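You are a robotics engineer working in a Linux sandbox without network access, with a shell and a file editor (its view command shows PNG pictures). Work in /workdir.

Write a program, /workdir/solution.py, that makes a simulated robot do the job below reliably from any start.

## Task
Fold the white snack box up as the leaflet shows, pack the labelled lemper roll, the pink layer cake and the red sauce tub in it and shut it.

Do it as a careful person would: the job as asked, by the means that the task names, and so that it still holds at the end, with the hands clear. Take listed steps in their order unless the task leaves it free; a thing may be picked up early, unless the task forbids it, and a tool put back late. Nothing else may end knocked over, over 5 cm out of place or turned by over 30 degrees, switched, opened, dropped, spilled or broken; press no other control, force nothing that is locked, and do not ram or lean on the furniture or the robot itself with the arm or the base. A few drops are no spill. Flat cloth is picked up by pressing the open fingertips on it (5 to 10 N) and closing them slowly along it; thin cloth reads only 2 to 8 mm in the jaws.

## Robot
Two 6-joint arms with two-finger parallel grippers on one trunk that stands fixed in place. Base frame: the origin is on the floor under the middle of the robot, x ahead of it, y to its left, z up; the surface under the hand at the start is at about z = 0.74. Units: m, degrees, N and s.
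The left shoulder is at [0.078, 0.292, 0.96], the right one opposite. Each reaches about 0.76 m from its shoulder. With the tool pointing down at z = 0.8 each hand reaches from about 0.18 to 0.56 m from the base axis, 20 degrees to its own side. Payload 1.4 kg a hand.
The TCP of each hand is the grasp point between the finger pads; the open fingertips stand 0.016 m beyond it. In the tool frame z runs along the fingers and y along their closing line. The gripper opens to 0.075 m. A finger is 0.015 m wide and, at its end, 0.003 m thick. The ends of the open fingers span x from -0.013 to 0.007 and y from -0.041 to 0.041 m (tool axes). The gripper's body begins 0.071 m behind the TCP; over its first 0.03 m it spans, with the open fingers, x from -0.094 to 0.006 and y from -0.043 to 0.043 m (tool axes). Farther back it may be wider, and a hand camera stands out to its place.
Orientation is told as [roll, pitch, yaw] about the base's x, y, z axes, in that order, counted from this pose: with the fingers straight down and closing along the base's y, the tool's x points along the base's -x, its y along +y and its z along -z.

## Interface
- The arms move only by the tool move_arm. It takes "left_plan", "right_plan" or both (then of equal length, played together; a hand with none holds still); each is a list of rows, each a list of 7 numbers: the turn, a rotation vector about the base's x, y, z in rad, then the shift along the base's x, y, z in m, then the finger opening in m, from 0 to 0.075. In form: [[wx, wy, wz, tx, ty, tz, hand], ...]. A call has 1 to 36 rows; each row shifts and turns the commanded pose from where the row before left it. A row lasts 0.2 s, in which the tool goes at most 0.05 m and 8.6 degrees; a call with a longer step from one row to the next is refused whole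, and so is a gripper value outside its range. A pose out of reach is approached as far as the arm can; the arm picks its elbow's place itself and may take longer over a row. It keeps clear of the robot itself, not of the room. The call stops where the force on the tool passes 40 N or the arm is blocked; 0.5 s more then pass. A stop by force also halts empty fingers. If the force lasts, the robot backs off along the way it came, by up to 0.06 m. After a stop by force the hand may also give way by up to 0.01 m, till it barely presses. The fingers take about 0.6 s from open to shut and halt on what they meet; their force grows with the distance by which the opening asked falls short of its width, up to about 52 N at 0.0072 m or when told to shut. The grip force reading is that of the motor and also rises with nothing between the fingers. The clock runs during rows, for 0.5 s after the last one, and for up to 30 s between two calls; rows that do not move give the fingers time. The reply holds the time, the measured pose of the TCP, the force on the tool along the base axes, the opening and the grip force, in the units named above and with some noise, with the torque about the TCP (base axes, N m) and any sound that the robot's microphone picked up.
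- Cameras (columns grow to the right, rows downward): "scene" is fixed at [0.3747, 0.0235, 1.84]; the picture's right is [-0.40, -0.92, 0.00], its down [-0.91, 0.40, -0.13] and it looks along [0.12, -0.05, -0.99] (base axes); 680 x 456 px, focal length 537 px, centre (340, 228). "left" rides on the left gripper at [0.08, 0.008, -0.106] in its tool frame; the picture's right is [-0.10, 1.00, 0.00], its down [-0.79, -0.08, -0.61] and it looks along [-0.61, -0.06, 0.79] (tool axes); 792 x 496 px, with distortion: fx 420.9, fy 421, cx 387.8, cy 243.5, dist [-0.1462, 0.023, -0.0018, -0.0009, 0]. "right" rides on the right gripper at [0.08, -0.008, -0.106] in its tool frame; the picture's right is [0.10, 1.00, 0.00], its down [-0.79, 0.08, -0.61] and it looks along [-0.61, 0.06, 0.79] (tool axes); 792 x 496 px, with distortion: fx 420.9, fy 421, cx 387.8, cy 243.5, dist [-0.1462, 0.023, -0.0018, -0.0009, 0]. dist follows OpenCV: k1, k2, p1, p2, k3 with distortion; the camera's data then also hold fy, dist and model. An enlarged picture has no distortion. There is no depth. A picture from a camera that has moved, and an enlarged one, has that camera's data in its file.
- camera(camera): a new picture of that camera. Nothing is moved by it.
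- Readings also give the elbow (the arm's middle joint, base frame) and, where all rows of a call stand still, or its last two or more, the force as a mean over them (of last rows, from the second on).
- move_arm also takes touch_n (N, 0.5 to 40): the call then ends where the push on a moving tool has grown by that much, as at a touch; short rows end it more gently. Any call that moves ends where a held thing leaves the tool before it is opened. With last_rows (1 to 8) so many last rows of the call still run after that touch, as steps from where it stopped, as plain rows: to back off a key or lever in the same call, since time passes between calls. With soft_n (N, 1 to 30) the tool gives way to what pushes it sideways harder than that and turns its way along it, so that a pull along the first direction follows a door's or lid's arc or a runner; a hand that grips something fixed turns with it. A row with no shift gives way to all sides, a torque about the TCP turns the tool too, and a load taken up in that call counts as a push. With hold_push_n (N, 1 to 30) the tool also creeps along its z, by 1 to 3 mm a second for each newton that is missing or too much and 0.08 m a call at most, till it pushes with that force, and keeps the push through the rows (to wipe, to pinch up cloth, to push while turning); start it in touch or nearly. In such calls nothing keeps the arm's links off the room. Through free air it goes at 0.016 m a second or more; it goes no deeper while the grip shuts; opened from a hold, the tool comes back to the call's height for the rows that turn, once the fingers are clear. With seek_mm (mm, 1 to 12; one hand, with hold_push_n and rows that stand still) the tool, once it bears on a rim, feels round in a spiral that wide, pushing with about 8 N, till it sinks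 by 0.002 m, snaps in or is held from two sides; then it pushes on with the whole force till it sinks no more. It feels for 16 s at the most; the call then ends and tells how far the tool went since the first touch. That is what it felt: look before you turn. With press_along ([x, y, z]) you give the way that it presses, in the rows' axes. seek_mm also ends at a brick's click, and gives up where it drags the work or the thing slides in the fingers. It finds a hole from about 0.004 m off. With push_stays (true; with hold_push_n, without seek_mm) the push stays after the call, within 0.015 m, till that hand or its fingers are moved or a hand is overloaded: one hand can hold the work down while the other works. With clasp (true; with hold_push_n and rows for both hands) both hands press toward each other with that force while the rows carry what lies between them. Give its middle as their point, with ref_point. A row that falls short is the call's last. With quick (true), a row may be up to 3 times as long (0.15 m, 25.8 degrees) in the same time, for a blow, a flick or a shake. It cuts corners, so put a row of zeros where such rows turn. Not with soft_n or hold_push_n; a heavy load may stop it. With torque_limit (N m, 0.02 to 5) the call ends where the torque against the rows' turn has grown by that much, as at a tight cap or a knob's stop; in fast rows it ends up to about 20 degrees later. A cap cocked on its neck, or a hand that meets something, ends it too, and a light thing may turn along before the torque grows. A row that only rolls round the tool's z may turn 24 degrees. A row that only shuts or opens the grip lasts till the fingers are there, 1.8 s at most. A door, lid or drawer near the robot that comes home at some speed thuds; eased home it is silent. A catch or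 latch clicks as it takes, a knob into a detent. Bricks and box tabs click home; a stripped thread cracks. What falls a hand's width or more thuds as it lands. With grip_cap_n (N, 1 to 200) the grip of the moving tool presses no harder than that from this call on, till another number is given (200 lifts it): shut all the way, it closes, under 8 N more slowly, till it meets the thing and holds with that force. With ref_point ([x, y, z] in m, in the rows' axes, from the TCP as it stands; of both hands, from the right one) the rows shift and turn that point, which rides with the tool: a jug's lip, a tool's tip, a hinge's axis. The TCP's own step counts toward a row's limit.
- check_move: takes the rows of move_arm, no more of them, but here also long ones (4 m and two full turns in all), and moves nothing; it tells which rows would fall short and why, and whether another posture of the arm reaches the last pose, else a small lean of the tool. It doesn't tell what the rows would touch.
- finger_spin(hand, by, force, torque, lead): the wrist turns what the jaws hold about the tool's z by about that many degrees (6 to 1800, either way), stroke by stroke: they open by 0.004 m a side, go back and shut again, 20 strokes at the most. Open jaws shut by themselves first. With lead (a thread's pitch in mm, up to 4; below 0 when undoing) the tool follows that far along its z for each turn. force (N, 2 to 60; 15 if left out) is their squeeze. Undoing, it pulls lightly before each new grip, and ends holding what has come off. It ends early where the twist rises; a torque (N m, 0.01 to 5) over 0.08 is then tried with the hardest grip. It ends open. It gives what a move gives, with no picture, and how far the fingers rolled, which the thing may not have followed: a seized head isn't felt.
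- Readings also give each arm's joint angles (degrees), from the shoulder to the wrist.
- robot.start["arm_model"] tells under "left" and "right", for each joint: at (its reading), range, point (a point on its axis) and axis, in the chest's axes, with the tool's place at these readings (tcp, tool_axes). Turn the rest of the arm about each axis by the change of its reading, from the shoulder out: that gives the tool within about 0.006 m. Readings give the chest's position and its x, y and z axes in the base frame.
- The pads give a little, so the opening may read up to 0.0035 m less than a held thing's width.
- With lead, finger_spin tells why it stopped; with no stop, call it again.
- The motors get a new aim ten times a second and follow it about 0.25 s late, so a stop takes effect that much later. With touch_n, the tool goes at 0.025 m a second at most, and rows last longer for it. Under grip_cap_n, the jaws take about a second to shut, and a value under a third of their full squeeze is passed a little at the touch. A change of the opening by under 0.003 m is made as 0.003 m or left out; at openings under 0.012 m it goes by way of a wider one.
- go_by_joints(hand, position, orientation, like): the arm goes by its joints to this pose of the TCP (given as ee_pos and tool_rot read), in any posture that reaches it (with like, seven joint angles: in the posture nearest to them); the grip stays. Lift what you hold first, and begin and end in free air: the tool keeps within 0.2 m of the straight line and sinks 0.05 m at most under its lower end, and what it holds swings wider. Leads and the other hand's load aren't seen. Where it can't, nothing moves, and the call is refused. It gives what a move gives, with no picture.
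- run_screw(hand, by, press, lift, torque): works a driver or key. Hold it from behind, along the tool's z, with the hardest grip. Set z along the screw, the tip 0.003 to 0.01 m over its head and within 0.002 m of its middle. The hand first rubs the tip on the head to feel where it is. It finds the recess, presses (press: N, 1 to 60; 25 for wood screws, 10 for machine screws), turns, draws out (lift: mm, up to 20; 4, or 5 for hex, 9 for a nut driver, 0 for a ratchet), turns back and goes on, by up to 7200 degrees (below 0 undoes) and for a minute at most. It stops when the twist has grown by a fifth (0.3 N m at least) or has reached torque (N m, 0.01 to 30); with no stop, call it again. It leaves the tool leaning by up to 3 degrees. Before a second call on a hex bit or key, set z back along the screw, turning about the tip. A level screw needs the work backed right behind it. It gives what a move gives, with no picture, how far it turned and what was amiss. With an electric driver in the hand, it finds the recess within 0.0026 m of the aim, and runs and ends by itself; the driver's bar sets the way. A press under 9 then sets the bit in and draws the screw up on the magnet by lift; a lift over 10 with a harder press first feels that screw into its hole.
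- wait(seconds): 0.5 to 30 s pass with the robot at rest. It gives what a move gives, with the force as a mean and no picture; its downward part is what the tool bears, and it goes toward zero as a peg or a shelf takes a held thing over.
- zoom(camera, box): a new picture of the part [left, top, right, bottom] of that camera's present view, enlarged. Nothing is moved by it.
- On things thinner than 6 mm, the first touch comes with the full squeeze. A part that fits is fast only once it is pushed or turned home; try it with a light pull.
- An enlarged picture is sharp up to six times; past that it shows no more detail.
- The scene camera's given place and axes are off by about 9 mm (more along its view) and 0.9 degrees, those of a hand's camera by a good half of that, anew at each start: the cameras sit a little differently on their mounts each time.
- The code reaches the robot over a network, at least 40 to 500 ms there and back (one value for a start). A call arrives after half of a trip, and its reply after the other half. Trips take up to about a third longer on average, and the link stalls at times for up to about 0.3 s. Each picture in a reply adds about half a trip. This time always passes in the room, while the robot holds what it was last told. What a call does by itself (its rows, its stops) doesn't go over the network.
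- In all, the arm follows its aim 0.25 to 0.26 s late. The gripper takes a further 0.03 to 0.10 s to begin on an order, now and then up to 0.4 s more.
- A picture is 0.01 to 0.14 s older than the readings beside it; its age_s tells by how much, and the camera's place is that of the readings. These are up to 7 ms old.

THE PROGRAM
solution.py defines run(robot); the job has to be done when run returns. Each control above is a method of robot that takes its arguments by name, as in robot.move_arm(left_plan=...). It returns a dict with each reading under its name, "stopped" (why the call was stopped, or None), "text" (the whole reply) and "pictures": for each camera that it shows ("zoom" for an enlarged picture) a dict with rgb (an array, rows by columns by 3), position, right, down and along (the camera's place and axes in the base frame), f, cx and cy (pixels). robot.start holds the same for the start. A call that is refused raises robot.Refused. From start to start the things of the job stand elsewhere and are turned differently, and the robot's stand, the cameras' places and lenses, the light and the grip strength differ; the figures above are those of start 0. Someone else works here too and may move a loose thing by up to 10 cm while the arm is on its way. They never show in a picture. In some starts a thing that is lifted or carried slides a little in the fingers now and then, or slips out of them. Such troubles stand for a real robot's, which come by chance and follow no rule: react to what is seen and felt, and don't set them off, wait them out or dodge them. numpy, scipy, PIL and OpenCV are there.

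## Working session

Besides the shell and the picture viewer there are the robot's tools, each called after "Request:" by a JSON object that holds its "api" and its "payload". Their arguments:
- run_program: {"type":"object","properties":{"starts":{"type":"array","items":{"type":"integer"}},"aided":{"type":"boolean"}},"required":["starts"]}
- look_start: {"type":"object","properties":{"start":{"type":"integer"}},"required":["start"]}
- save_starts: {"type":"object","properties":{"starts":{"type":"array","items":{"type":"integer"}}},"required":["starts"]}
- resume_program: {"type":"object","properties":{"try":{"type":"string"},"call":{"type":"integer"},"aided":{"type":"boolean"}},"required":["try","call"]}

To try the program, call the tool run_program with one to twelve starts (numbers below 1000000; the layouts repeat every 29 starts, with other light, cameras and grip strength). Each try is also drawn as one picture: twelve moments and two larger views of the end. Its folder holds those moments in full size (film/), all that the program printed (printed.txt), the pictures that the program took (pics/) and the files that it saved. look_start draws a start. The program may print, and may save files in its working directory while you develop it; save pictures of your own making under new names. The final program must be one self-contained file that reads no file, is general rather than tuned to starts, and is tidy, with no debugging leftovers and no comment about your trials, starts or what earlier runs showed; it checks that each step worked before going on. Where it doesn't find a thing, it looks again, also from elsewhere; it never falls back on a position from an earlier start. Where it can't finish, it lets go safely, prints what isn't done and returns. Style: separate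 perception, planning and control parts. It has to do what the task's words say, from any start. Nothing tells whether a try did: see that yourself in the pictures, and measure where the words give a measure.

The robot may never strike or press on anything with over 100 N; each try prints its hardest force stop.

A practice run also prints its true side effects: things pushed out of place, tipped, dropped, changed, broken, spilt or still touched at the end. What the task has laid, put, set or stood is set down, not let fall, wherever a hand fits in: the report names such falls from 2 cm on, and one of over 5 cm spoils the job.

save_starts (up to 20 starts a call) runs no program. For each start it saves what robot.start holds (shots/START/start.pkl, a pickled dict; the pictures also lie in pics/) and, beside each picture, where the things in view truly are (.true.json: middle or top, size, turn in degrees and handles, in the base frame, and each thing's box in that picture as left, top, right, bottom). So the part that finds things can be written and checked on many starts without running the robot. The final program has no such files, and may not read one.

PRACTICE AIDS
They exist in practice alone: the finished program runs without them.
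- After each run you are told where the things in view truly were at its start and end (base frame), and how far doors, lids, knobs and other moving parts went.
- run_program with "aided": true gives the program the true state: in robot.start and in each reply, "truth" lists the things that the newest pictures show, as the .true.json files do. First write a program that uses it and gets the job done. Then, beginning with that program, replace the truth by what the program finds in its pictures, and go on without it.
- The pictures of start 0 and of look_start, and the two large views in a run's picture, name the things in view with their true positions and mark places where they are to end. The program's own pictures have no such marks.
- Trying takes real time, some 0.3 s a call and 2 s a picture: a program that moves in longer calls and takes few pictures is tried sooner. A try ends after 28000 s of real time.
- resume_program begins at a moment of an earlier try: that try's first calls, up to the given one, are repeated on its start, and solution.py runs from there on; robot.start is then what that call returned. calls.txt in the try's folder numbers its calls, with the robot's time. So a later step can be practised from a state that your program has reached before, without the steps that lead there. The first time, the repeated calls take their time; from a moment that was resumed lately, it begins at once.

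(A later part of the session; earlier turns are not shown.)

```bash
cd /workdir; cat src/d_plan.py
```

```text
# ----------------------------------------------------------------------------
# Planning: poses, reach and clearance
# ----------------------------------------------------------------------------
class Setback(Exception):
    """A step that didn't go as planned; it may be tried again."""


OPEN = 0.075
HAND_AT = {-1: 'left', 1: 'right'}
TIP = vec(-1.5, 0, 16) * MM
PLATE = vec(12, 0, -66) * MM


class Aim:
    """A pose for a hand: the tool point `offset` lies at `point` and pushes with `force` and `moment`."""

    def __init__(self, point, axes, opening, offset=TIP, force=0 * Z, moment=0 * Z):
        self.point, self.axes, self.opening = point, axes, opening
        self.offset, self.force, self.moment = offset, force, moment

    def but(self, **changes):
        return Aim(**{**vars(self), **changes})

    def shifted(self, shift):
        return self.but(point=self.point + shift)

    def turned(self, centre, axis, degrees):
        R = turn(axis, degrees)
        return self.but(point=centre + R @ (self.point - centre), axes=R @ self.axes)

    def relaxed(self):
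        return self.but(force=0 * Z, moment=0 * Z)

    def withdrawn(self, distance):
        return self.relaxed().shifted(-distance * self.axes[:, 2])

    def towards(self, other, share):
        mixed = {k: v + share * (vars(other)[k] - v) for k, v in vars(self).items()}
        return Aim(**{**mixed, 'axes': exp_rot(share * log_rot(other.axes @ self.axes.T)) @ self.axes})

    def joints(self, hand):
        return inverse(hand, self.point - self.axes @ self.offset, self.axes)

    def torques(self, hand, q):
        return jacobian(hand, q).T @ np.r_[self.force, self.moment + np.cross(self.axes @ self.offset, self.force)]

    def command(self, hand, q):
        """The joint angles to ask for, so that the soft joints stand at q and give the force."""
        if not (self.force.any() or self.moment.any()):
            return q
        return q + self.torques(hand, q) * (1 / JOINT_STIFFNESS + JOINT_GIVE)


def aim_of(hand, q, opening):
    p, R = forward(hand, q)
    return Aim(p + R @ TIP, R, opening)


def pad(opening, side):
    """The end of one finger's pad in the tool frame; side is the sign of that finger's y."""
    return TIP + Y * side * opening / 2


def pointing(heading, lean):
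    """The direction that is `lean` degrees from straight down toward a level heading."""
    return unit(heading) * sind(lean) - Z * cosd(lean)


def reach_margin(hand, aims):
    """The least joint margin over some aims and over the commands that their forces take."""
    margins = []
    for aim in aims:
        q = aim.joints(hand)
        margins += [joint_margin(q)] + ([] if q is None else [joint_margin(aim.command(hand, q))])
    return min(margins)


def drawn_in(hand, aim):
    """An aim and its stand-ins ever nearer to the shoulder, for a pose at the end of the arm's reach."""
    return (aim.shifted(-back * outward(hand, aim.point)) for back in np.arange(0, 0.025, 0.003))


def trunk_margin(hand, q, opening):
    """How far the hand and wrist stay ahead of the space that the robot keeps for its own trunk."""
    corners = np.vstack(robot_pieces(hand, q, opening)[:-2])
    return np.min(corners[corners[:, 2] < 1.03, 0], initial=1.0) - 0.18


def feasible(hand, aims, obstacles=None, clearance=0.003, trunk=0.015):
    if reach_margin(hand, aims) < 5:
        return False
    poses = [(aim, aim.joints(hand)) for aim in aims]
    return (all(trunk_margin(hand, aim.command(hand, q), aim.opening) > trunk for aim, q in poses) and
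            (obstacles is None
             or all(room(hand, q, aim.opening, obstacles, clearance) >= clearance for aim, q in poses)))


def gap(pieces, points, beyond=0.06):
    """How near convex pieces come to points; anything farther than `beyond` counts as that far."""
    least = beyond
    for corners in pieces:
        near = points[((points > corners.min(0) - least) & (points < corners.max(0) + least)).all(1)]
        if len(near):
            planes = ConvexHull(corners).equations
            least = min(least, (near @ planes[:, :3].T + planes[:, 3]).max(1).min())
    return least


def rest_aim(hand):
    return Aim(vec(0.27, 0.40 * SIDE[hand], 0.93), TOOL_DOWN, OPEN)


def raised_aim(hand):
    """Here an arm is clear of the sight of a scene camera that stands low at its side."""
    return aim_of(hand, np.radians([15, -20, 90, 60, 90, 0]), OPEN)


def lookout_aim(hand):
    return Aim(vec(0.34, 0.15 * SIDE[hand], 0.95), tool_frame(pointing(X, 10), x=turn(Z, 20 * SIDE[hand]) @ -X), OPEN)


def room(hand, q, opening, obstacles, beyond=0.06):
    """How far an arm stays from the table and from some points."""
    pieces = robot_pieces(hand, q, opening)
    return min(gap(pieces, obstacles, beyond), np.vstack(pieces)[:, 2].min() - TABLE)


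def outward(hand, point):
    return unit(level(point - SHOULDER[hand]))


def plan_travel(hand, start, goal, obstacles, wanted=0.02):
    """The aims of a way through free air: the first one that keeps clear, else the clearest."""
    def raised(aim, height):
        options = [aim.shifted(height * Z - back * outward(hand, aim.point))
                   for back in (0, 0.04, 0.08, 0.12)]
        return [a for a in options if reach_margin(hand, [a]) > 3][:1]

    def clearance(way):
        joints = [aim.joints(hand) for aim in [start] + way]
        opening = max(start.opening, goal.opening)
        ends = [room(hand, q, opening, obstacles) for q in (joints[0], joints[-1])]
        least = wanted
        for a, b in zip(joints, joints[1:]):
            for share in np.linspace(0, 1, 2 + int(abs(b - a).max() / 0.12))[1:]:
                q = a + (b - a) * share
                allowed = [end + 0.03 * abs(q - e).max() - 0.003 for end, e in zip(ends, (joints[0], joints[-1]))]
                least = min(least, room(hand, q, opening, obstacles) + wanted - min(wanted, *allowed))
        return least

    start, goal = (next((a for a in drawn_in(hand, aim.relaxed()) if reach_margin(hand, [a]) > 0), None)
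                   for aim in (start, goal))
    if start is None or goal is None:
        raise Setback('a pose is out of reach of the %s hand' % hand)
    ways = [[]] + [raised(start, a) * (a > 0) + middle + raised(goal, b) * (b > 0)
                   for middle in ([], [rest_aim(hand)])
                   for a, b in ((0, 0.06), (0.06, 0), (0.06, 0.06), (0, 0.14), (0.14, 0), (0.14, 0.14), (0.24, 0.24))]
    best = (-np.inf, [])
    for way in ways:
        best = max(best, (clearance(way + [goal]), way + [goal]), key=lambda pair: pair[0])
        if best[0] >= wanted:
            break
    return best[1]


def plan_survey(hand, carton):
    """Poses from which a hand's camera sees the flat blank, as unlike each other as may be."""
    s = SIDE[hand]
    middle = vec(np.clip(carton.centre[0], 0.40, 0.46), s * np.clip(s * carton.centre[1], -0.08, 0.2), TABLE)
    aims = [Aim(middle + vec(dx, dy * s, z), tool_frame(pointing(heading, lean), x=turn(Z, roll * s) @ -X), OPEN)
            for dx, dy, z, heading, lean, roll in ((-0.07, 0.04, 0.12, X, 0, 0), (-0.02, 0.10, 0.09, -s * Y, 20, -60),
                                                   (-0.02, 0.02, 0.07, X, 25, 20),
                                                   (-0.04, -0.02, 0.08, -s * Y, 15, -10),
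                                                   (0.0, 0.12, 0.10, -s * Y, 5, -100))]
    return [aim for aim in aims if feasible(hand, [aim])]


# ----------------------------------------------------------------------------
# Planning: strokes that fold the card
# ----------------------------------------------------------------------------
WORK_PLACE = Carton((0.43, 0.0), 270)


class Bench:
    """The places at which the box is worked on. On side 1 the flat blank has its lid to the robot's right;
    side -1 is the mirror image. `setback` brings the unfolded box nearer to the robot."""

    def __init__(self, side, setback):
        self.side = side
        self.flat = self.place(0.45 - setback, 0.0, 180)
        self.tipped = self.place(0.47 - min(setback, 0.025), 0.15, 148).lying_on('back')
        self.level = self.place(0.44 - min(setback, 0.055), 0.03, 160)
        self.turned = self.place(0.44 - min(setback, 0.02), 0.05, 243)

    def place(self, x, y, yaw):
        return Carton((x, y * self.side), 90 + self.side * (yaw - 90))


def back_wall_hold(carton, side):
    """The open fingertips keep the back wall flat on the table."""
    heading = turn(Z, 7 * side) @ -carton.axes[:, 1]
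    return Aim(carton.at(30 * side, 88, 3), tool_frame(pointing(heading, 20), x=heading), OPEN, force=-20 * Z)


def plan_raising(carton, side, squeeze):
    """The end of one pad bears on the front wall's cut edge and raises the base by friction. An edge that is
    off the table already is taken farther up the pad."""
    push, opening, start = carton.axes[:, 1], 0.03, max(carton.bends['back'], 0)
    axes = tool_frame(pointing(push, 15), x=side * carton.axes[:, 0])
    offset = front_pad(carton, axes, opening) - min(2 * start, 4) * MM * Z
    aims = []
    for t in np.linspace(start, 62, 9):
        tipped = carton.lying_on('back').bent({'back': t})
        lift = np.interp(t, (start, start + 14, 45, 60), (0, 2.2, 2.15, 1.9))
        force = vec(0, np.interp(t, (30, 60), (squeeze, squeeze - 2)), lift)
        aims.append(Aim(tipped.on('front', 35 * side, -126, 0), axes, opening, offset,
                        tipped.frames()['base'][0] @ force))
    return aims


def front_grip(carton, side, y=-74, opening=0.0, tilt=0.0):
    """The hand that raised the base has the front wall, beside the notch."""
    return pinch(carton, 'front', -40 * side, y, 25 * side, side, opening, tilt)


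def plan_leading(side, start, end, count, press, pivot=61.5):
    """The hand on the front wall leads the box from one state to another and presses its line y = pivot down."""
    aims = []
    for share in np.linspace(0, 1, count + 1)[1:]:
        carton = start.towards(end, share)
        aim = front_grip(carton, side)
        aims.append(aim.but(force=-press * Z, moment=np.cross(carton.at(0, pivot) - aim.point, -press * Z)))
    return aims


def lid_hold(bench):
    """Shut fingertips keep the lid from sliding away."""
    side, carton = bench.side, bench.tipped
    return Aim(carton.at(-25 * side, 205, 3), leaning(carton, side, -12, -21, 90), 0.0, force=-12 * Z)


def plan_tipping(bench):
    """Against the held lid the base is pushed past upright. Twisted there instead, it might give at the front wall."""
    push = bench.tipped.axes[:, 1]
    return [front_grip(bench.tipped.bent({'back': angle}), bench.side).but(force=force * push - 4 * Z)
            for angle, force in ((56, 4.5), (66, 4.7), (78, 3.5), (88, 2.8), (97, 2.1))]


def plan_overfolding(bench):
    """The base is laid far over toward the lid, for a wall springs back by almost half."""
    return plan_leading(bench.side, bench.tipped.bent({'back': 77}), bench.tipped.bent({'back': 148}), 6, 5)


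def plan_front_wall(bench):
    """The base comes down on the table again, and the front wall is bent past upright."""
    side, level = bench.side, bench.level.lying_on('back').bent({'back': 45})
    halfway = bench.tipped.towards(level, 0.45).bent({'back': 85})
    return (plan_leading(side, bench.tipped.bent({'back': 148}), halfway, 3, 0.5)
            + plan_leading(side, halfway, level, 2, 0)
            + plan_leading(side, bench.level, bench.level.bent({'front': 45}), 1, 4, 40)
            + plan_leading(side, bench.level.bent({'front': 45}), bench.level.bent({'front': 118}), 4, 3, 40))


def plan_turning(bench):
    upright = {'front': 90}
    return (plan_leading(bench.side, bench.level.bent({'front': 118}), bench.level.bent(upright), 2, 2, 0)
            + plan_leading(bench.side, bench.level.bent(upright), bench.turned.bent(upright), 6, 0.5, -61.5))


def plan_counter(hold, aims, grip_of_table=0.15):
    """The holding hand's aims: it takes that part of the other hand's level force which the table doesn't."""
    out = []
    for aim in aims:
        size = np.linalg.norm(level(aim.force)) + 1e-9
        out.append(hold.but(force=hold.force - level(aim.force) * max(1 + grip_of_table * hold.force[2] / size, 0)))
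    return out


def pinch(carton, name, x, y, slant, camera, opening=0.0, tilt=0.0):
    """Fingertips on a panel's point (x, y), pointing at its crease, slanted in its plane and tilted out of it."""
    R, panel = carton.frames()[name][0], PANELS[name]
    side = X if panel.away[1] else Y
    along = R @ turn(panel.axis, tilt) @ (-panel.away * cosd(slant) - side * sind(slant))
    return Aim(carton.on(name, x, y), tool_frame(along, x=camera * (R @ side)), opening)


def leaning(carton, side, inward, forward, roll=0.0):
    """Tool axes for a hand that comes from one side and from the front; unrolled, its camera is at the front."""
    along = carton.axes @ vec(-side * np.tan(np.radians(inward)), np.tan(np.radians(forward)), -1)
    return tool_frame(along, x=carton.axes @ vec(side * sind(roll), -cosd(roll), 0))


FINGER_RIBS = np.vstack([np.linspace(FINGER[0][i], FINGER[0][j], 38) for i, j in ((0, 4), (2, 5), (1, 6), (3, 7))]) * MM


def touch(carton, name, x, y, axes, force, opening=0.0, offset=TIP):
    """The finger that `offset` is on, or both, push on a panel's outer face, with the tip over its point (x, y)."""
    R, t = carton.frames()[name]
    aim = Aim(carton.on(name, x, y, 0), axes, opening, offset, force * R[:, 2])
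    ribs = np.vstack([(FINGER_RIBS + Y * opening / 2) * vec(1, s, 1) for s in (1, -1) if s * offset[1] >= 0])
    ribs = ((ribs - offset) @ axes.T + aim.point - t) @ R / MM
    hull = PANELS[name].hull.astype(np.float32)
    depth = max([0] + [z for u, v, z in ribs if cv2.pointPolygonTest(hull, (float(u), float(v)), False) >= 0])
    return aim.shifted(-depth * MM * R[:, 2])


def front_pad(carton, axes, opening):
    return pad(opening, -np.sign(axes[:, 1] @ carton.axes[:, 1]))


def with_run_out(aims, before, after, back):
    """A stroke with a way in, a second's rest at its end and a way out."""
    end = aims[-1].relaxed()
    way_out = [end, end.shifted(after), end.shifted(after).withdrawn(back)]
    return [aims[0].relaxed().shifted(before)] + aims + aims[-1:] * 5 + way_out


def plan_front_ear(carton, side):
    """An ear springs back by almost half, so it is pushed round till it lies on its wall."""
    ear, back = ('front ear', side), carton.axes[:, 1]
    aims = [touch(carton.bent({ear: t}), ear, side * 127, -89.5, leaning(carton, side, 30, 15), 3.3)
            for t in (0, 30, 60, 90, 120, 150, 174)]
    return with_run_out(aims, -0.012 * back, 0.01 * back, 0.08)


def plan_back_ear(carton, side):
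    """The back wall is not held: it follows the finger forward and then backward."""
    ear, back = ('back ear', side), carton.axes[:, 1]
    stations = ((0, carton.bends['back'], 46, 28), (20, 85, 46, 30), (55, 88, 44, 34), (90, 85, 40, 40),
                (120, 78, 37, 40), (145, 70, 34, 41), (170, 62, 32, 42))
< truncated lines 333-539 >
...rton(c.centre - tabletop.overrun(c) * X, c.yaw) for c in way]


def pressing_aims(hand, way, spot):
    """Shut fingertips press on a spot of the blank and pull it along against the table's friction."""
    points, aims = [carton.at(*spot, 3) for carton in way], []
    for before, point in zip(points[:1] + points, points):
        out = outward(hand, point)
        lean = np.interp((point - SHOULDER[hand]) @ out, (0.25, 0.42, 0.62), (-12, 0, 35))
        pull = (point - before) / max(np.linalg.norm(point - before), 0.005)
        aims.append(Aim(point, tool_frame(pointing(out, lean), x=-out), 0.0, force=2.3 * pull - 6 * Z))
    return aims


def slide_stroke(hand, way, spot, tabletop):
    """The pressing aims, for as far along the way as the hand can keep to the spot."""
    aims = pressing_aims(hand, way, spot)
    good = [tabletop.inset(a.point) > 0.02 and stays_on_blank(a.point, way[0], led)
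            and feasible(hand, [a, a.withdrawn(0.03)])
            for a, led in zip(aims, way)]
    return aims[:(good + [False]).index(False)]


def plan_slide(way, tabletop):
    """Both hands' aims for the longest stroke along the way; they must be far apart to turn the blank."""
    options = {hand: [slide_stroke(hand, way, spot, tabletop) for spot in SLIDE_SPOTS] for hand in HANDS}
    pairs = []
    for left in options['left']:
        for right in options['right']:
            spans = [a.point - b.point for a, b in zip(left, right)]
            count = ([np.linalg.norm(span) > 0.2 and span[1] > 0.14 for span in spans] + [False]).index(False)
            if count > 1:
                pairs.append((count, min(min(span[1] for span in spans[:count]), 0.3), left[:count], right[:count]))
    for _, _, left, right in sorted(pairs, key=lambda pair: pair[:2], reverse=True):
        if all(gap(robot_pieces('left', a.joints('left'), 0),
                   piece_points(robot_pieces('right', b.joints('right'), 0))) > 0.04
               for a, b in zip(left, right)):
            return {'left': left, 'right': right}
    return None


def plan_drag(way, tabletop):
    """One hand's aims for drawing the blank along a way without a turn, from as near to its middle as may be."""
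    for spot in sorted(SLIDE_SPOTS, key=lambda spot: np.hypot(spot[0], spot[1] - 60)):
        hand, aims = max(((hand, slide_stroke(hand, way, spot, tabletop)) for hand in HANDS),
                         key=lambda pair: len(pair[1]))
        if len(aims) > min(2, len(way) - 1):
            return {hand: aims[:6]}
    raise Setback('no hand can get at the blank')


def swept_points(carton, bench, tabletop):
    """Where the box and the hands will come near the table while it is brought to the bench and folded."""
    walls = {'front': 90, 'back': 60}
    legs = ((bench.flat.lying_on('back').bent({'back': 45}), bench.tipped.bent({'back': 60})),
            (bench.tipped.bent({'back': 60}), bench.tipped.bent({'back': 138})),
            (bench.level.bent(walls), bench.turned.bent(walls)), (bench.turned.bent(walls), WORK_PLACE.bent(walls)))
    states = plan_slide_way(carton, bench.flat, tabletop) + [a.towards(b, t) for a, b in legs
                                                             for t in np.linspace(0, 1, 7)]
    points = [carton_points(state) for state in states]
    for side, hand in HAND_AT.items():
        under = plan_side_wall(WORK_PLACE.bent(walls), side)[0]
        for aim in plan_back_ear(WORK_PLACE.bent(walls), side)[:3] + [under, under.shifted(-0.035 * side * Y)]:
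            points.append(piece_points(robot_pieces(hand, aim.joints(hand), aim.opening)[:8]))
    points = np.vstack(points)
    return points[points[:, 2] < TABLE + 0.042]


# ----------------------------------------------------------------------------
# Planning: moving the snacks
# ----------------------------------------------------------------------------
GRASP = vec(-2, 0, 8) * MM
HOVER = 0.065
MOST_LEAN = 49  # beyond it the hand's camera meets the table
# Ways into the box that leave room for the hand: x, y, the hand's heading from the box's y, its lean and its tilt.
SLOTS = {'lemper roll': ((-24, 24, 2, 38, 0), (-24, 22, 1, 34, 0)),
         'layer cake': ((-24, -20, 0, 21, 0), (-24, -19, 0, 25, 0)),
         'sauce tub': ((49, 6, -19, 31, -3), (48, 4, 100, 7, -13))}


class Grip:
    """How a hand has a snack: its heading from the snack's length, its lean that way, its tilt across it,
    and how far it stays short of the snack's middle."""

    def __init__(self, hand, heading, lean, tilt=0.0, short=0.0):
        self.hand, self.heading, self.lean, self.tilt, self.short = hand, heading, lean, tilt, short

    def by_ends(self, snack):
        return not snack.round and abs(sind(self.heading)) > 0.75

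    def sound(self, snack):
        """Whether the grip is neither at the very end of the arm's reach nor on the sides of a frail snack."""
        return self.lean < MOST_LEAN and (self.by_ends(snack) or snack.give > OPEN)

    def width(self, snack):
        return snack.size[int(self.by_ends(snack))]

    def aim(self, snack, spare):
        """The aim on a snack, with the fingers `spare` wider than it."""
        ahead = turn(Z, snack.yaw + self.heading) @ Y
        axes = turn(ahead, self.tilt) @ tool_frame(pointing(ahead, self.lean), x=-ahead)
        height = 0.0165 + 0.03 * abs(sind(self.tilt))
        return Aim(snack.foot + height * Z - self.short * ahead, axes,
                   float(np.clip(self.width(snack) + spare, 0, OPEN)), GRASP)

    def shut(self, snack):
        """Soft food gives most along its length; taken by its ends, it is squeezed by a set amount at the most."""
        return self.aim(snack, -0.005 if self.by_ends(snack) else -OPEN)

    def hold(self, snack):
        """Fingers that are told to shut go on closing as a snack gives; on its sides they get a limit."""
        return self.shut(snack) if self.by_ends(snack) else self.aim(snack, -snack.give)

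    def bite(self, snack):
        """How far the higher fingertip comes down the snack's side."""
        aim = self.aim(snack, 0)
        tips = [aim.point + aim.axes @ (pad(aim.opening, side) - aim.offset) for side in (1, -1)]
        return snack.foot[2] + snack.size[2] - max(tip[2] for tip in tips)

    def held(self, snack, aim):
        """The snack as it lies in a hand that is at an aim."""
        moved = snack.at(snack.foot, bearing(-aim.axes[:, 0]) - 90 - self.heading)
        return moved.at(moved.foot + aim.point - self.shut(moved).point, moved.yaw)

    def approach(self, snack):
        aim = self.aim(snack, 0.036)
        return [aim.withdrawn(d) for d in (HOVER, HOVER / 2, 0)]

    def carry(self, stations):
        """Aims through places of the snack; the wrist turns the way that its range allows."""
        def roll(snack):
            return wrap(snack.yaw + self.heading + 90 - bearing(snack.foot - SHOULDER[self.hand]))

        aims = []
        for a, b in zip(stations, stations[1:]):
            count = 1 + int(max(np.linalg.norm(b.foot - a.foot) / 0.045, abs(roll(b) - roll(a)) / 25))
            for share in np.linspace(0, 1, count + 1)[1:]:
                foot = a.foot + share * (b.foot - a.foot)
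                yaw = roll(a) + share * (roll(b) - roll(a)) + bearing(foot - SHOULDER[self.hand]) - 90 - self.heading
                aims.append((a.at(foot, yaw), self.hold(a.at(foot, yaw))))
        return aims

    def fits(self, aims, obstacles, clearance=0.003):
        """A hand that leans back has its wrist away from the trunk, and may come nearer to it."""
        return feasible(self.hand, aims, obstacles, clearance, trunk=-0.015 if self.lean < -20 else 0.015)

    def reaches(self, snack, obstacles):
        return self.fits(self.approach(snack), obstacles)

    def can_carry(self, stations, obstacles):
        carried = self.carry(stations)
        return (self.fits([aim for _, aim in carried], obstacles, 0.001) and
                all(gap([snack.placed(snack.body)], obstacles, 0.004) >= 0.004 for snack, _ in carried[:-1]))

    def passes(self, stations, points, berth):
        """Whether the arm keeps a berth from some points on its way through the stations."""
        return all(gap(robot_pieces(self.hand, aim.joints(self.hand), aim.opening), points, berth) >= berth
                   for _, aim in self.carry(stations))


def lifted(snack, height):
    return snack.at(vec(*snack.foot[:2], TABLE + height), snack.yaw)


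def hands_for(snack):
    return sorted(HANDS, key=lambda hand: np.linalg.norm(snack.foot - SHOULDER[hand]))


def packing_grips(snack, obstacles):
    """The grips on a snack that will also fit into the box, each with its slot."""
    for hand in hands_for(snack):
        for slot in SLOTS[snack.name]:
            handy = bearing(outward(hand, snack.foot)) - 90 - snack.yaw
            for heading in ([handy + d for d in (0, 30, -30, 60, -60, 90, -90)] if snack.round else (90, 270)):
                grip = Grip(hand, heading, *slot[3:])
                if grip.reaches(snack, obstacles):
                    yield grip, slot[:3]


def surely_packable(snack, obstacles):
    """Whether there is a grip for packing a snack even if it comes to stand a little off its place."""
    return all(any(packing_grips(snack.at(snack.foot + shift * X, snack.yaw + twist), obstacles))
               for shift, twist in ((-0.008, 4), (-0.008, -4), (0.008, 0)))


def plan_packing(snack, carton, obstacles, skip=0):
    """A grip and the snack's stations: low to the box, up, over its wall and down into the snack's slot."""
    for grip, (x, y, heading) in islice(packing_grips(snack, obstacles), skip, None):
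        yaw = carton.yaw + heading - grip.heading
        over, within, slot = (snack.at(carton.at(x, y - back, z), yaw) for back, z in ((20, 0), (8, 40), (0, 3)))
        asides = [snack.at(carton.at(-x * SIDE[grip.hand], y), yaw) for x, y in ((165, -25), (200, -35))] + [snack]
        for berth, high, aside, low in product((0.025, 0.012), (0.1, 0.082), asides, (0.015, 0.048)):
            stations = [snack, lifted(snack, low), lifted(aside, low), lifted(aside, high),
                        lifted(over, high), within, slot]
            if grip.can_carry(stations, obstacles) and grip.passes(stations[:4], carton_points(carton), berth):
                return grip, stations
    return None


def any_grips(snack, obstacles):
    """All grips that reach a snack: those by its ends and the squarest first."""
    headings = ([(h, 0) for h in range(0, 360, 30)] if snack.round else
                [(h + d, abs(d) / 8) for h in (90, 270) for d in (0, 12, -12)]
                + [(h + d, abs(d) / 15 + 6) for h in (0, 180) for d in (0, 15, -15, 30, -30)])
    postures = ([(lean, tilt, 0) for lean in (-30, -15, 0, 15, 28, 38, 46) for tilt in (0, 6, -6, 12, -12)]
                + [(MOST_LEAN, 0, share) for share in (0, 0.5, 0.85)])
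    grips = [(cost + abs(tilt) / 10 + abs(lean - 15) / 25 + 24 * share ** 2 + rank,
              Grip(hand, heading, lean, tilt, share * snack.size[int(abs(sind(heading)) < 0.75)] / 2))
             for rank, hand in enumerate(hands_for(snack)) for heading, cost in headings
             for lean, tilt, share in postures]
    return (grip for _, grip in sorted(grips, key=lambda pair: pair[0])
            if grip.bite(snack) > 0.006 and grip.reaches(snack, obstacles))


def crowding(feet, swept, others):
    """How far places fall short of leaving room for the work and for fingers between the snacks."""
    short = np.maximum(0.05 - cKDTree(swept[:, :2]).query(feet[..., :2])[0], 0)
    return short + sum(np.maximum(0.095 - np.linalg.norm(feet - other.foot, axis=-1), 0) for other in others)


def lowest_way(grip, snack, parked, obstacles):
    """Stations from one place to another: just off the bare table, but well above anything that lies on it."""
    for height, clearance in ((0.012, 0.02), (0.03, 0.02), (0.045, 0.004)):
        stations = [snack, lifted(snack, height), lifted(parked, height), parked]
        passage = np.vstack([station.placed(station.body) for station in stations[1:3]])
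        if gap([passage], obstacles) >= clearance and grip.can_carry(stations, obstacles):
            return stations
    return None


def plan_parking(snack, others, swept, tabletop, obstacles, skip=0):
    """A grip and the stations that bring a snack to a free place, turned so that it can be packed from there."""
    feet = MAP_POINTS[::4, ::4].reshape(-1, 3)
    known = tabletop.bare[tabletop.cells(feet)] | (np.linalg.norm(feet - snack.foot, axis=1) < 0.06)
    feet = feet[known & (tabletop.inset(feet) > 0.04) & (cKDTree(obstacles).query(feet)[0] > 0.045)]
    grips = list(islice(any_grips(snack, obstacles), 12 + 2 * skip))
    for grip in grips[2 * skip:] + grips[:2 * skip]:
        out = np.linalg.norm(level(feet - SHOULDER[grip.hand]), axis=1)
        cost = (20 * crowding(feet, swept, others) + 0.3 * np.linalg.norm(feet - snack.foot, axis=1)
                + 2 * np.maximum(abs(out - 0.42) - 0.12, 0)
                + 3 * np.maximum(0.07 - tabletop.inset(feet), 0) + 99 * (out > 0.61))
        for foot in feet[np.argsort(cost)[:40]]:
            for twist in (0, 30, -30, 60, -60):
                yaw = bearing(foot - SHOULDER[grip.hand]) + twist * SIDE[grip.hand] - 90
                for parked in (snack.at(foot, yaw + flip) for flip in ([-grip.heading] if snack.round else (90, 270))):
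                    if grip.reaches(parked, obstacles) and surely_packable(parked, obstacles):
                        stations = lowest_way(grip, snack, parked, obstacles)
                        if stations:
                            return grip, stations
    return None


def plan_raking(snack, obstacles):
    """A hand and its aims for drawing a far snack nearer. Shut fingers lie on its far edge; with the camera turned
    aside they reach farther than in a grip."""
    body = snack.placed(snack.body)
    hands = [hand for hand in hands_for(snack) if np.linalg.norm(level(snack.foot - SHOULDER[hand])) > 0.55]
    for way, hand, veer in product((0.07, 0.045), hands, (0, 20, -20, 40, -40)):
        out = turn(Z, veer) @ outward(hand, snack.foot)
        if gap([np.vstack([body - 0.01 * out, body - way * out])], obstacles) < 0.005:
            continue
        edge = snack.foot + (((body - snack.foot) @ out).max() + 0.004) * out + snack.size[2] * Z
        for lean, side in product((52, 58, 64), (1, -1)):
            axes = tool_frame(pointing(out, lean), x=side * SIDE[hand] * np.cross(out, Z))
            over = Aim(edge, axes, 0.0)
            end = over.shifted(-way * out)
            aims = [over.shifted(0.04 * Z - 0.03 * out), over.shifted(0.025 * Z), over, over.but(force=-2.3 * Z),
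                    end.but(force=-2.3 * Z - 1.2 * out), end, end.shifted(0.04 * Z)]
            if reach_margin(hand, aims) > 12 and feasible(hand, aims, obstacles, 0.01):
                return hand, aims
    return None
```

```bash
cd /workdir; grep -n "def " src/g_job.py | sed -n 1,200p | tr '\n' ' ' | cut -c1-3000; echo; sed -n '/def obstacles/,/^$/p' src/g_job.py; awk '/def confirm_snack/{p=1} p{print} /def fold_flap|def bend_flap/{exit}' src/g_job.py | head -260
```

```text
7:    def __init__(self, robot): 17:    def carton(self): 20:    def note(self, text): 23:    def persist(self, step, *args, tries=5): 34:    def give_up(self): 44:    def obstacles(self, but=None): 48:    def travel(self, hand, goal): 55:    def retire(self, *hands, to=None): 61:    def let_up(self, *hands, back=0.03): 65:    def press(self, hand, aims): 72:    def take(self, hand, grip, opening, back, rise=0.0): 80:    def shut_on_card(self, hand, aims, force=25): 84:    def check_card(self, hand): 88:    def let_go(self, hand, opening=0.02, back=0.06, rise=0.015): 94:    def clear_hands(self, keep_hold): 115:    def views_from_elsewhere(self, *scene_views): 124:    def find_box(self, twists=range(-36, 37, 6), least=0.55): 130:    def look_at_box(self, shift=0.006, twist=2, least=0.4): 138:    def confirm_box(self): 145:    def check_bend(self, crease, least, most, cameras): 156:    def find_snacks(self, snacks): 158:        def area(x, y, half): 175:    def calibrate(self, count): 188:    def survey(self): 202:    def confirm_snack(self, hand, snack, tolerance): 212:    def rake(self, snack, hand, aims): 221:    def pick(self, snack, grip): 234:    def has(self, snack, grip): 242:    def check_grip(self, snack, grip): 246:    def carry(self, grip, stations): 253:    def set_down(self, snack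, grip): 259:    def put_back(self, grip, stations): 269:    def move(self, grip, stations, halts, check=lambda: None): 288:    def misses(self, snack): 292:    def park(self, name): 301:    def move_aside(self, snack, swept): 320:    def make_room(self): 324:    def lies_in_box(self, name): 328:    def way_into_box(self, name): 341:    def pack(self, name): 358:    def bring_blank(self): 380:    def lay_out(self): 391:    def tip_base(self, hand, hold): 418:    def overfold_back_wall(self, hand): 441:    def raise_walls(self): 478:    def take_box(self, side): 487:    def fetch_box(self): 495:    def hold_box(self, side): 510:    def release_box(self): 515:    def work(self, hand, aims, **options): 522:    def fold_ear(self, ear, side): 537:    def right_back_wall(self, side): 545:    def lay_wall_over(self, side): 563:    def expect_side_wall(self, side, angle, spread): 567:    def wall_is_curled(self, side): 576:    def tuck_wall(self, side): 598:    def roll_side_wall(self, side): 621:    def fold_flap(self, side): 632:    def squeeze_wing(self, side, peak): 645:    def wing_passes(self, side): 654:    def fold_wing(self, side): 665:    def set_fork(self, side): 684:    def lift_fork(self, hand, lid): 693:    def lower_lid(self, side): 712:    def tuck_flap(self, side): 723:    def press_lid(self, side): 736:    def check_lid(self, side): 748:    def shut_lid(self, side): 759:def job_steps(job): 761:    def first(): 777:def run(robot): 

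    def obstacles(self, but=None):
        snacks = [snack.points() for name, snack in self.loose.items() if name != but]
        return np.vstack([carton_points(self.carton, ('base',)), self.tabletop.obstacles()] + snacks)

    def confirm_snack(self, hand, snack, tolerance):
        """Makes sure that a snack has stayed in its place, and gives it as the hand's camera sees it."""
        seen, score = self.eyes.spot(self.eyes.view(hand), snack, in_place=True)
        twist = 0 if seen is None or snack.round else wrap(seen.yaw - snack.yaw, 180)
        self.note('seen %.2f' % score)
        if score < 0.3 or np.linalg.norm(seen.foot - snack.foot) > tolerance or abs(twist) > 25:
            raise Setback('the %s is not where it was' % snack.name)
        self.loose[snack.name] = snack.at(seen.foot, snack.yaw + twist)
        return self.loose[snack.name]

    def rake(self, snack, hand, aims):
        self.travel(hand, aims[0])
        shift = self.confirm_snack(hand, snack, 0.03).foot - snack.foot
        self.arms.follow({hand: [aim.shifted(shift) for aim in aims[1:]]}, pace=0.008)
        self.note('set down raked')
        self.retire(hand)
        self.find_snacks([snack])
        return self.loose[snack.name]

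    def pick(self, snack, grip):
        """Comes down on a snack in steps, looking again before each, and gives it as it was gripped."""
        hand, arms = grip.hand, self.arms
        self.travel(hand, grip.approach(snack)[0])
        for step, tolerance in ((1, 0.03), (2, 0.015)):
            snack = self.confirm_snack(hand, snack, tolerance)
            arms.follow({hand: [grip.approach(snack)[step]]})
        arms.settle(hand)
        arms.follow({hand: [grip.shut(snack)] * 10}, grip_cap_n=snack.squeeze)
        self.note('gripped')
        self.check_grip(snack, grip)
        return snack

    def has(self, snack, grip):
        """The fingers are as wide as the snack, and they feel it or the hand's camera sees it between them."""
        hand, arms = grip.hand, self.arms
        self.note('has force %.1f share %.2f' % (arms.grip_force(hand), self.eyes.colour_share(self.eyes.view(hand), grip.held(snack, arms.actual(hand)))))
        held = grip.held(snack, arms.actual(hand))
        return abs(arms.opening(hand) - grip.width(snack)) < 0.012 and (
            arms.grip_force(hand) > 0.8 or self.eyes.colour_share(self.eyes.view(hand), held) > 0.15)

    def check_grip(self, snack, grip):
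        if not self.has(snack, grip):
            raise Setback('the %s is not in the fingers' % snack.name)

    def carry(self, grip, stations):
        """Fingers told to shut keep their grip under a lower cap, but don't squeeze anew as soft food gives."""
        snack = stations[0]
        self.arms.follow({grip.hand: [aim for _, aim in grip.carry(stations)]}, pace=0.015,
                         in_order=lambda: self.has(snack, grip),
                         grip_cap_n=snack.squeeze * (1 if grip.by_ends(snack) else 0.5))

    def set_down(self, snack, grip):
        hand = grip.hand
        self.arms.follow({hand: [self.arms.aim[hand].but(force=-1.5 * Z)]})
        self.note('set down')
        self.let_go(hand, grip.width(snack) + 0.007, HOVER, 0)

    def put_back(self, grip, stations):
        """After a setback a snack that is still in the fingers goes back the way it came."""
        self.arms.wait(2)
        if self.has(stations[0], grip):
            way, now = grip.carry(stations), self.arms.actual(grip.hand).relaxed()
            reached = int(np.argmin([np.linalg.norm(aim.point - now.point) for _, aim in way]))
            self.arms.aim[grip.hand] = now.but(opening=way[0][1].opening)
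            self.carry(grip, [snack for snack, _ in way[reached::-1]] + stations[:1])
            self.set_down(stations[0], grip)

    def move(self, grip, stations, halts, check=lambda: None):
        """Picks a snack and takes it through its stations; at those in `halts` the grip and more are checked."""
        self.missed.append(stations[0].foot)
        snack = self.pick(stations[0], grip)
        stations = [snack] + stations[1:]
        try:
            for first, last in zip((0,) + halts, halts):
                self.carry(grip, stations[first:last + 1])
                self.check_grip(snack, grip)
                check()
            self.carry(grip, stations[halts[-1]:])
        except Setback:
            self.note('trouble')
            self.put_back(grip, stations)
            raise
        self.set_down(snack, grip)
        self.loose[snack.name] = stations[-1]
        self.missed.clear()

    def misses(self, snack):
        """How many moves have failed from the place where a snack stands; each rules out the grip that was tried."""
        return sum(np.linalg.norm(foot - snack.foot) < 0.02 for foot in self.missed)

    def park(self, name):
        """Moves a snack that is in the way, or that could not be packed as it stands."""
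        self.find_box()
        self.find_snacks([self.loose[name]])
        snack, obstacles = self.loose[name], self.obstacles(but=name)
        swept = swept_points(self.carton, self.bench, self.tabletop)
        if crowding(snack.foot, swept, []) > 0.008 or not any(packing_grips(snack, obstacles)):
            self.move_aside(snack, swept)

    def move_aside(self, snack, swept):
        """Takes a snack to a free place; one that is hard to grip where it stands is first drawn nearer."""
        others = [other for other in self.loose.values() if other is not snack]
        obstacles = self.obstacles(but=snack.name)
        for may_rake in (True, True, True, False):
            plan = plan_parking(snack, others, swept, self.tabletop, obstacles, self.misses(snack))
            easy = plan and plan[0].sound(snack) and self.misses(snack) < 2
            raking = may_rake and not easy and plan_raking(snack, obstacles)
            if not raking:
                break
            snack = self.rake(snack, *raking)
        if plan is None:
            raise Setback('the %s cannot be moved aside' % snack.name)
        self.move(*plan, halts=(2,))
        parked = self.loose[snack.name]
        self.find_snacks([parked])
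        if np.linalg.norm(self.loose[snack.name].foot - parked.foot) > 0.04:
            raise Setback('the %s is not where it was put' % snack.name)

    def make_room(self):
        for snack in SNACKS:
            self.persist(self.park, snack.name)

    def lies_in_box(self, name):
        self.find_snacks([self.loose[name]])
        return (abs(self.carton.local(self.loose[name].foot))[:2] < (85, 55)).all()

    def way_into_box(self, name):
        """The plan for packing a snack. Where there is none, the snack or the box is first put where there is."""
        for remedy in ('snack', 'box', 'snack', None):
            snack = self.loose[name]
            plan = plan_packing(snack, self.carton, self.obstacles(but=name), self.misses(snack))
            if plan:
                return plan
            if remedy == 'snack':
                self.move_aside(snack, np.vstack([carton_points(self.carton) + y * Y for y in (-0.04, 0, 0.04)]))
            elif remedy == 'box':
                self.fetch_box()
        raise Setback('there is no way to get the %s into the box' % name)

    def pack(self, name):
        for crease in LID_CREASES:
            self.estimate.expect_bend(crease, 0, 0.5)
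        self.estimate.expect_bend('back', 89, 1)
        self.look_at_box()
        if not self.carton.near(WORK_PLACE, 0.03, 9):
            self.fetch_box()
        if not self.lies_in_box(name):
            self.move(*self.way_into_box(name), halts=(3, 4), check=self.confirm_box)
            self.retire(*HANDS)
            self.look_at_box()
            if not self.lies_in_box(name):
                raise Setback('the %s is not in the box' % name)
        del self.loose[name]

    # Bringing the blank to the bench

    def bring_blank(self):
        for _ in range(8):
            self.find_box()
            self.note('blank')
            carton, goal = self.carton, self.bench.flat
            if carton.near(goal, 0.014, 4):
                return
            way = plan_slide_way(carton, carton.towards(goal, 1 / FOLLOWS), self.tabletop)
            strokes = plan_slide(way, self.tabletop)
            if strokes is None:
                way = plan_slide_way(carton, Carton(way[-1].centre, carton.yaw), self.tabletop)
                strokes = plan_drag(way, self.tabletop)
            for hand, aims in strokes.items():
                self.travel(hand, aims[0].withdrawn(0.03))
            self.confirm_box()
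            self.arms.follow({hand: [aims[0].relaxed()] + aims for hand, aims in strokes.items()}, pace=0.015)
            self.note('slid')
            self.let_up(*strokes)
            end = carton.towards(way[max(map(len, strokes.values())) - 1], FOLLOWS)
            self.estimate.expect_place(end.centre, end.yaw, 0.02, 6)
        raise Setback('the blank does not follow the fingers')

    def lay_out(self):
        """Leaves the flat blank at its place on the bench, with room round it."""
        self.make_room()
        if not self.carton.near(self.bench.flat, 0.014, 4):
            self.bring_blank()
            self.make_room()
        self.calibrate(5)
        self.look_at_box()

    # Folding

    def tip_base(self, hand, hold):
        """With the back wall held flat, the base is raised and let down again; gives the tilt that it keeps."""
        side, arms = self.bench.side, self.arms
        push = self.carton.axes[:, 1]
        self.estimate.flat = 'back'
        for squeeze in (9.5, 10.5, 11.5, 11.5):
            self.travel(hand, plan_raising(self.carton, side, squeeze)[0].relaxed().shifted(0.02 * Z - 0.007 * push))
            self.estimate.doubt_place(0.003, 1)
            self.eyes.refine(self.eyes.view(hand))
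            aims, down = plan_raising(self.carton, side, squeeze), -2.4 * Z * (self.carton.bends['back'] < 2)
            to_edge = [aims[0].shifted(-0.006 * push).but(force=down), aims[0].but(force=5 * push + down)]
            arms.follow({hand: to_edge}, pace=0.007)
            self.note('edge')
            arms.follow({hand: aims, OTHER[hand]: plan_counter(hold, aims)})
            arms.wait(2)
            self.note('raised')
            off = [aims[-1].relaxed(), aims[-1].relaxed().shifted(-0.09 * push)]
            arms.follow({hand: off, OTHER[hand]: [hold]}, pace=0.02)
            facing_edge = front_grip(self.carton.bent({'back': 22}), side, -92, 0.05, 23).withdrawn(0.06)
            arms.follow({hand: [facing_edge]}, pace=0.03)
            tilt = self.eyes.measure_bend(self.eyes.view(hand), 'back', 0, 45)
            self.note('tilt %s' % tilt)
            if tilt is not None and tilt > 18.5:
                return tilt
        self.estimate.flat = 'base'
        raise Setback('the base did not come up')

    def overfold_back_wall(self, hand):
        """The hand on the front wall slides the blank aside and folds the base over; the other one gives it a start."""
        bench, arms, holder = self.bench, self.arms, OTHER[hand]
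        aside, hold = bench.tipped.bent({'back': 50}), lid_hold(bench)
        arms.follow({hand: plan_leading(bench.side, self.carton, aside, 3, 0)}, pace=0.02)
        self.estimate.expect_place(aside.centre, aside.yaw, 0.012, 4)
        self.note('aside')
        self.travel(holder, hold.withdrawn(0.03))
        arms.follow({holder: [hold.relaxed(), hold]})
        self.note('lid held')
        tipping, overfolding = plan_tipping(bench), plan_overfolding(bench)
        arms.follow({hand: tipping, holder: plan_counter(hold, tipping)})
        self.note('tipped')
        arms.follow({hand: overfolding[:1], holder: [hold]})
        self.estimate.expect_bend('back', 89, 3)
        self.let_up(holder)
        self.retire(holder)
        self.note('alone')
        arms.follow({hand: overfolding[1:]}, pace=0.02)
        arms.wait(15)
        self.note('overfolded')
        self.check_card(hand)

    def raise_walls(self):
        """Folds the back wall and the front wall, and turns the box with its front toward the robot."""
        bench, side, arms = self.bench, self.bench.side, self.arms
        self.look_at_box()
        if not self.carton.near(bench.flat, 0.025, 7):
            self.lay_out()
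        hand, holder, hold = HAND_AT[-side], HAND_AT[side], back_wall_hold(self.carton, side)
        self.travel(holder, hold.withdrawn(0.03))
        self.confirm_box()
        arms.follow({holder: [hold.relaxed(), hold]})
        tilt = self.tip_base(hand, hold)
        around = front_grip(self.carton, side, -92, 0.05, max(45 - tilt, 0))
        grip = front_grip(self.carton.bent({'back': 45}), side)
        arms.follow({hand: [around.withdrawn(0.04), around, grip.but(opening=0.012)]})
        self.shut_on_card(hand, [grip])
        self.estimate.expect_bend('back', 45, 3)
        self.let_up(holder)
        self.retire(holder)
        self.note('pinched')
        self.overfold_back_wall(hand)
        arms.follow({hand: plan_front_wall(bench)}, pace=0.02)
```

```bash
cd /workdir; sed -n '/^== 11/,$p' runs/145_start401/log.txt | cut -c1-260 | head -70; echo ------; sed -n '/^== 1 /,/^== 2/p' runs/145_start401/log.txt | cut -c1-260 | head -40
```

```text
== 11 pack the lemper roll
[67s 0.75 w190]#249 looked box d(-20,-3,3) | front=89.3? back=89.2? r+=89.4 o-=89.6 r-=89.3
#250 snacks [0.78] roll at [560 348] err(16,-26,2) z0 tilt0 open [75.0, 75.0]
#252 seen 0.73 open [75.0, 75.0]
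#254 seen 0.71 roll at [560 348] err(14,-26,-5) z0 tilt0 open [75.0, 75.0]
#257 gripped roll at [561 348] err(14,-25,-5) z0 tilt1 open [55.4, 75.0]
#258 has force 1.7 share 0.36 open [55.4, 75.0]
#260 has force 2.0 share 0.38 roll at [557 344] err(18,-21,-9) z7 tilt0 open [55.4, 75.0]
#262 set down roll at [556 344] err(19,-21,-8) z0 tilt1 open [55.4, 75.0]
#265 snacks [0.78] roll at [557 344] err(16,-27,-2) z0 tilt0 open [75.0, 75.0]
[68s 0.74 w193]#266 looked box d(-20,-3,3) | 
[69s 0.74 w192][70s 0.74 w200]#274 looked box d(-19,-2,3) | r+=87.9 i+=91.4
#276 seen 0.73 open [75.0, 74.7]
#278 seen 0.71 roll at [557 344] err(13,-27,-4) z0 tilt0 open [75.0, 74.7]
  NOTE 281 stopped in row 10 (left hand): the held thing left the tool; the commanded pose is now the measured one
#282 gripped roll at [556 345] err(15,-25,-2) z0 tilt0 open [53.9, 74.7]
#283 has force 2.2 share 0.36 open [53.9, 74.7]
#285 has force 2.2 share 0.37 roll at [555 344] err(16,-24,3) z6 tilt1 open [53.9, 74.7]
#287 set down roll at [557 343] err(14,-23,3) z0 tilt0 open [53.9, 74.7]
#291 snacks [0.78] roll at [557 343] err(16,-26,-1) z0 tilt0 open [74.8, 74.7]
!! way_into_box:2369 < pack:2379 < <lambda>:2802
#291 setback: there is no way to get the lemper roll into the box box d(-19,-2,3) | 
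Trying again: there is no way to get the lemper roll into the box.
[71s 0.74 w200]#292 looked box d(-19,-2,3) | 
#293 snacks [0.76] roll at [557 343] err(17,-25,-4) z0 tilt0 open [74.8, 74.7]
#295 seen 0.74 open [74.8, 74.7]
#297 seen 0.72 roll at [557 343] err(13,-25,-3) z0 tilt0 open [74.8, 74.7]
  NOTE 300 stopped in row 10 (left hand): the held thing left the tool; the commanded pose is now the measured one
#301 gripped roll at [557 344] err(14,-26,-3) z0 tilt0 open [55.9, 74.7]
#302 has force 1.1 share 0.38 open [55.9, 74.7]
#304 has force 3.7 share 0.29 roll at [555 343] err(16,-25,-1) z0 tilt0 open [52.4, 74.7]
  NOTE 306 stopped in row 1 (left hand): the held thing left the tool; the commanded pose is now the measured one
#307 set down roll at [556 343] err(15,-25,-1) z0 tilt0 open [55.5, 74.7]
#311 snacks [0.76] roll at [556 343] err(15,-26,-1) z0 tilt0 open [75.0, 74.7]
[72s 0.74 w201]#312 looked box d(-19,-2,3) | 
[73s 0.74 w200][74s 0.74 w203]#321 looked box d(-19,-2,3) | r+=86.8 i+=92.5
#323 seen 0.72 open [75.0, 74.5]
#325 seen 0.70 roll at [556 343] err(14,-26,-2) z0 tilt0 open [75.0, 74.5]
  NOTE 328 stopped in row 9 (left hand): the held thing left the tool; the commanded pose is now the measured one
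#329 gripped roll at [556 343] err(14,-26,-0) z0 tilt0 open [54.6, 74.5]
#330 has force 2.0 share 0.38 open [54.6, 74.5]
#332 has force 1.3 share 0.39 roll at [554 343] err(16,-26,2) z6 tilt1 open [54.6, 74.5]
#334 set down roll at [556 344] err(14,-27,2) z0 tilt0 open [54.6, 74.5]
#338 snacks [0.76] roll at [557 344] err(15,-26,-3) z0 tilt0 open [74.5, 74.5]
!! way_into_box:2369 < pack:2379 < <lambda>:2802
#338 setback: there is no way to get the lemper roll into the box box d(-19,-2,3) | 
Trying again: there is no way to get the lemper roll into the box.
[75s 0.73 w202]#339 looked box d(-19,-2,3) | 
#340 snacks [0.76] roll at [557 344] err(15,-26,-3) z0 tilt0 open [74.5, 74.5]
#342 seen 0.71 open [74.5, 74.5]
#344 seen 0.70 roll at [557 344] err(13,-26,-2) z0 tilt0 open [74.5, 74.5]
  NOTE 347 stopped in row 9 (left hand): the held thing left the tool; the commanded pose is now the measured one
#348 gripped roll at [557 345] err(15,-27,-3) z0 tilt0 open [55.4, 74.5]
#349 has force 2.8 share 0.38 open [55.4, 74.5]
  NOTE 350 stopped in row 2 (left hand): the held thing left the tool; the commanded pose is now the measured one
#351 has force 1.1 share 0.39 roll at [554 343] err(18,-25,-2) z5 tilt1 open [55.0, 74.5]
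#353 has force 1.5 share 0.38 open [55.0, 74.5]
#355 set down roll at [557 343] err(15,-25,-2) z0 tilt0 open [55.0, 74.5]
#359 snacks [0.76] roll at [557 343] err(15,-26,-2) z0 tilt0 open [75.0, 74.5]
[76s 0.74 w203]#360 looked box d(-19,-2,3) | 
[77s 0.74 w199][78s 0.75 w203]#369 looked box d(-18,-2,3) | r+=85.9 i+=93.5
#371 seen 0.71 open [75.0, 75.0]
#373 seen 0.69 roll at [557 343] err(12,-26,-2) z0 tilt0 open [75.0, 75.0]
  NOTE 376 stopped in row 9 (left hand): the held thing left the tool; the commanded pose is now the measured one
#377 gripped roll at [556 343] err(14,-26,-3) z0 tilt0 open [54.4, 75.0]
#378 has force 1.2 share 0.38 open [54.4, 75.0]
#380 has force 1.6 share 0.38 roll at [553 343] err(17,-26,-2) z3 tilt1 open [54.4, 75.0]
#382 set down roll at [556 343] err(14,-26,-1) z0 tilt0 open [54.4, 75.0]
#386 snacks [0.75] roll at [556 343] err(15,-25,3) z0 tilt0 open [75.0, 75.0]
!! way_into_box:2369 < pack:2379 < <lambda>:2802
------
== 1 lay the blank out
[9s 0.78 w117][10s 0.86 w350]#26 snacks [0.81] roll at [509 155] err(10,-16,0) z0 tilt0 open [75.0, 75.0]
#28 seen 0.75 open [75.0, 75.0]
#30 seen 0.71 roll at [509 155] err(6,-15,-1) z0 tilt0 open [75.0, 75.0]
  NOTE 33 stopped in row 9 (left hand): the held thing left the tool; the commanded pose is now the measured one
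#34 gripped roll at [511 157] err(4,-16,-1) z1 tilt0 open [54.8, 75.0]
#35 has force 2.2 share 0.37 roll at [510 157] err(5,-16,-1) z1 tilt0 open [54.8, 75.0]
#37 has force 1.8 share 0.38 roll at [562 348] err(-47,-207,-6) z15 tilt0 open [54.8, 75.0]
#39 set down roll at [560 348] err(-45,-207,-6) z0 tilt0 open [54.8, 75.0]
#43 snacks [0.78] roll at [560 348] err(17,-20,-0) z0 tilt0 open [74.7, 75.0]
[11s 0.78 w117][12s 0.86 w350]#46 snacks [0.9] cake at [685  35] err(5,-22,-1) z0 tilt0 open [74.7, 75.0]
#48 seen 0.80 open [16.6, 75.0]
#50 set down raked cake at [628  54] err(60,-40,-2) z0 tilt0 open [0.0, 75.0]
#52 snacks [0.9] cake at [628  54] err(6,-20,-2) z0 tilt0 open [75.0, 75.0]
#54 seen 0.80 open [75.0, 75.0]
#56 seen 0.74 cake at [628  54] err(5,-19,-2) z0 tilt0 open [75.0, 75.0]
  NOTE 59 stopped in row 9 (left hand): the held thing left the tool; the commanded pose is now the measured one
#60 gripped cake at [628  53] err(7,-19,-1) z0 tilt0 open [53.9, 75.0]
#61 has force 3.8 share 0.46 open [53.9, 75.0]
#63 has force 3.0 share 0.50 cake at [354 379] err(281,-345,59) z11 tilt0 open [53.9, 75.0]
#65 set down cake at [353 379] err(282,-345,59) z0 tilt0 open [53.9, 75.0]
#69 snacks [0.92] cake at [353 379] err(18,-12,0) z0 tilt0 open [74.8, 75.0]
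[13s 0.78 w117][14s 0.86 w350]#72 snacks [0.96]  tub at [ 491 -540] err(-13,-12,0) z0 tilt0 open [74.8, 75.0]
[15s 0.78 w117][16s 0.86 w350]#74 blank r(102,-224,190)F(0,0,0)o75 box d(-11,5,2) | 
[17s 0.86 w205]#79 slid l(-257,-31,6)F(-3,-2,-6)o0 r(-67,115,1)F(-1,2,-7)o0 box d(-112,23,25) | 
[18s 0.72 w115][19s 0.83 w375]#84 blank box d(-10,7,2) | 
[20s 0.80 w245]#88 slid l(-209,149,4)F(-3,-1,-6)o0 r(29,24,-1)F(-0,2,-5)o0 box d(-73,48,25) | 
[21s 0.73 w115][22s 0.82 w352]#93 blank box d(-9,10,2) | 
[23s 0.80 w239]#97 slid r(70,30,1)F(0,2,-6)o0 box d(-45,60,25) | 
[24s 0.69 w114][25s 0.80 w350]#102 blank box d(-7,12,2) | 
[26s 0.76 w241]#106 slid l(55,226,4)F(-2,1,-6)o0 r(36,-93,-1)F(3,1,-5)o0 box d(-2,14,4) | 
[27s 0.69 w114][28s 0.79 w350]#111 blank box d(-6,12,2) | 
[29s 0.69 w114][30s 0.79 w350]#114 snacks [0.78] roll at [560 348] err(17,-17,-0) z0 tilt0 open [75.0, 75.0]
[31s 0.70 w114][32s 0.79 w350]#117 snacks [0.91] cake at [353 379] err(18,-10,-1) z0 tilt0 open [75.0, 75.0]
[33s 0.70 w114][34s 0.79 w350]#120 snacks [0.96]  tub at [ 491 -540] err(-13,-12,0) z0 tilt0 open [75.0, 75.0]
[35l 0.85 w258][36l 0.69 w279][37l 0.86 w174][38l 0.86 w127][39l 0.79 w301][40r 0.85 w243][41r 0.72 w347][42r 0.86 w178][43r 0.83 w231][44r 0.79 w312][45s 0.79 w350]#143 looked box d(-3,17,2) | 
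MARK 1 call 143 t=248
== 2 raise the front and back walls
```

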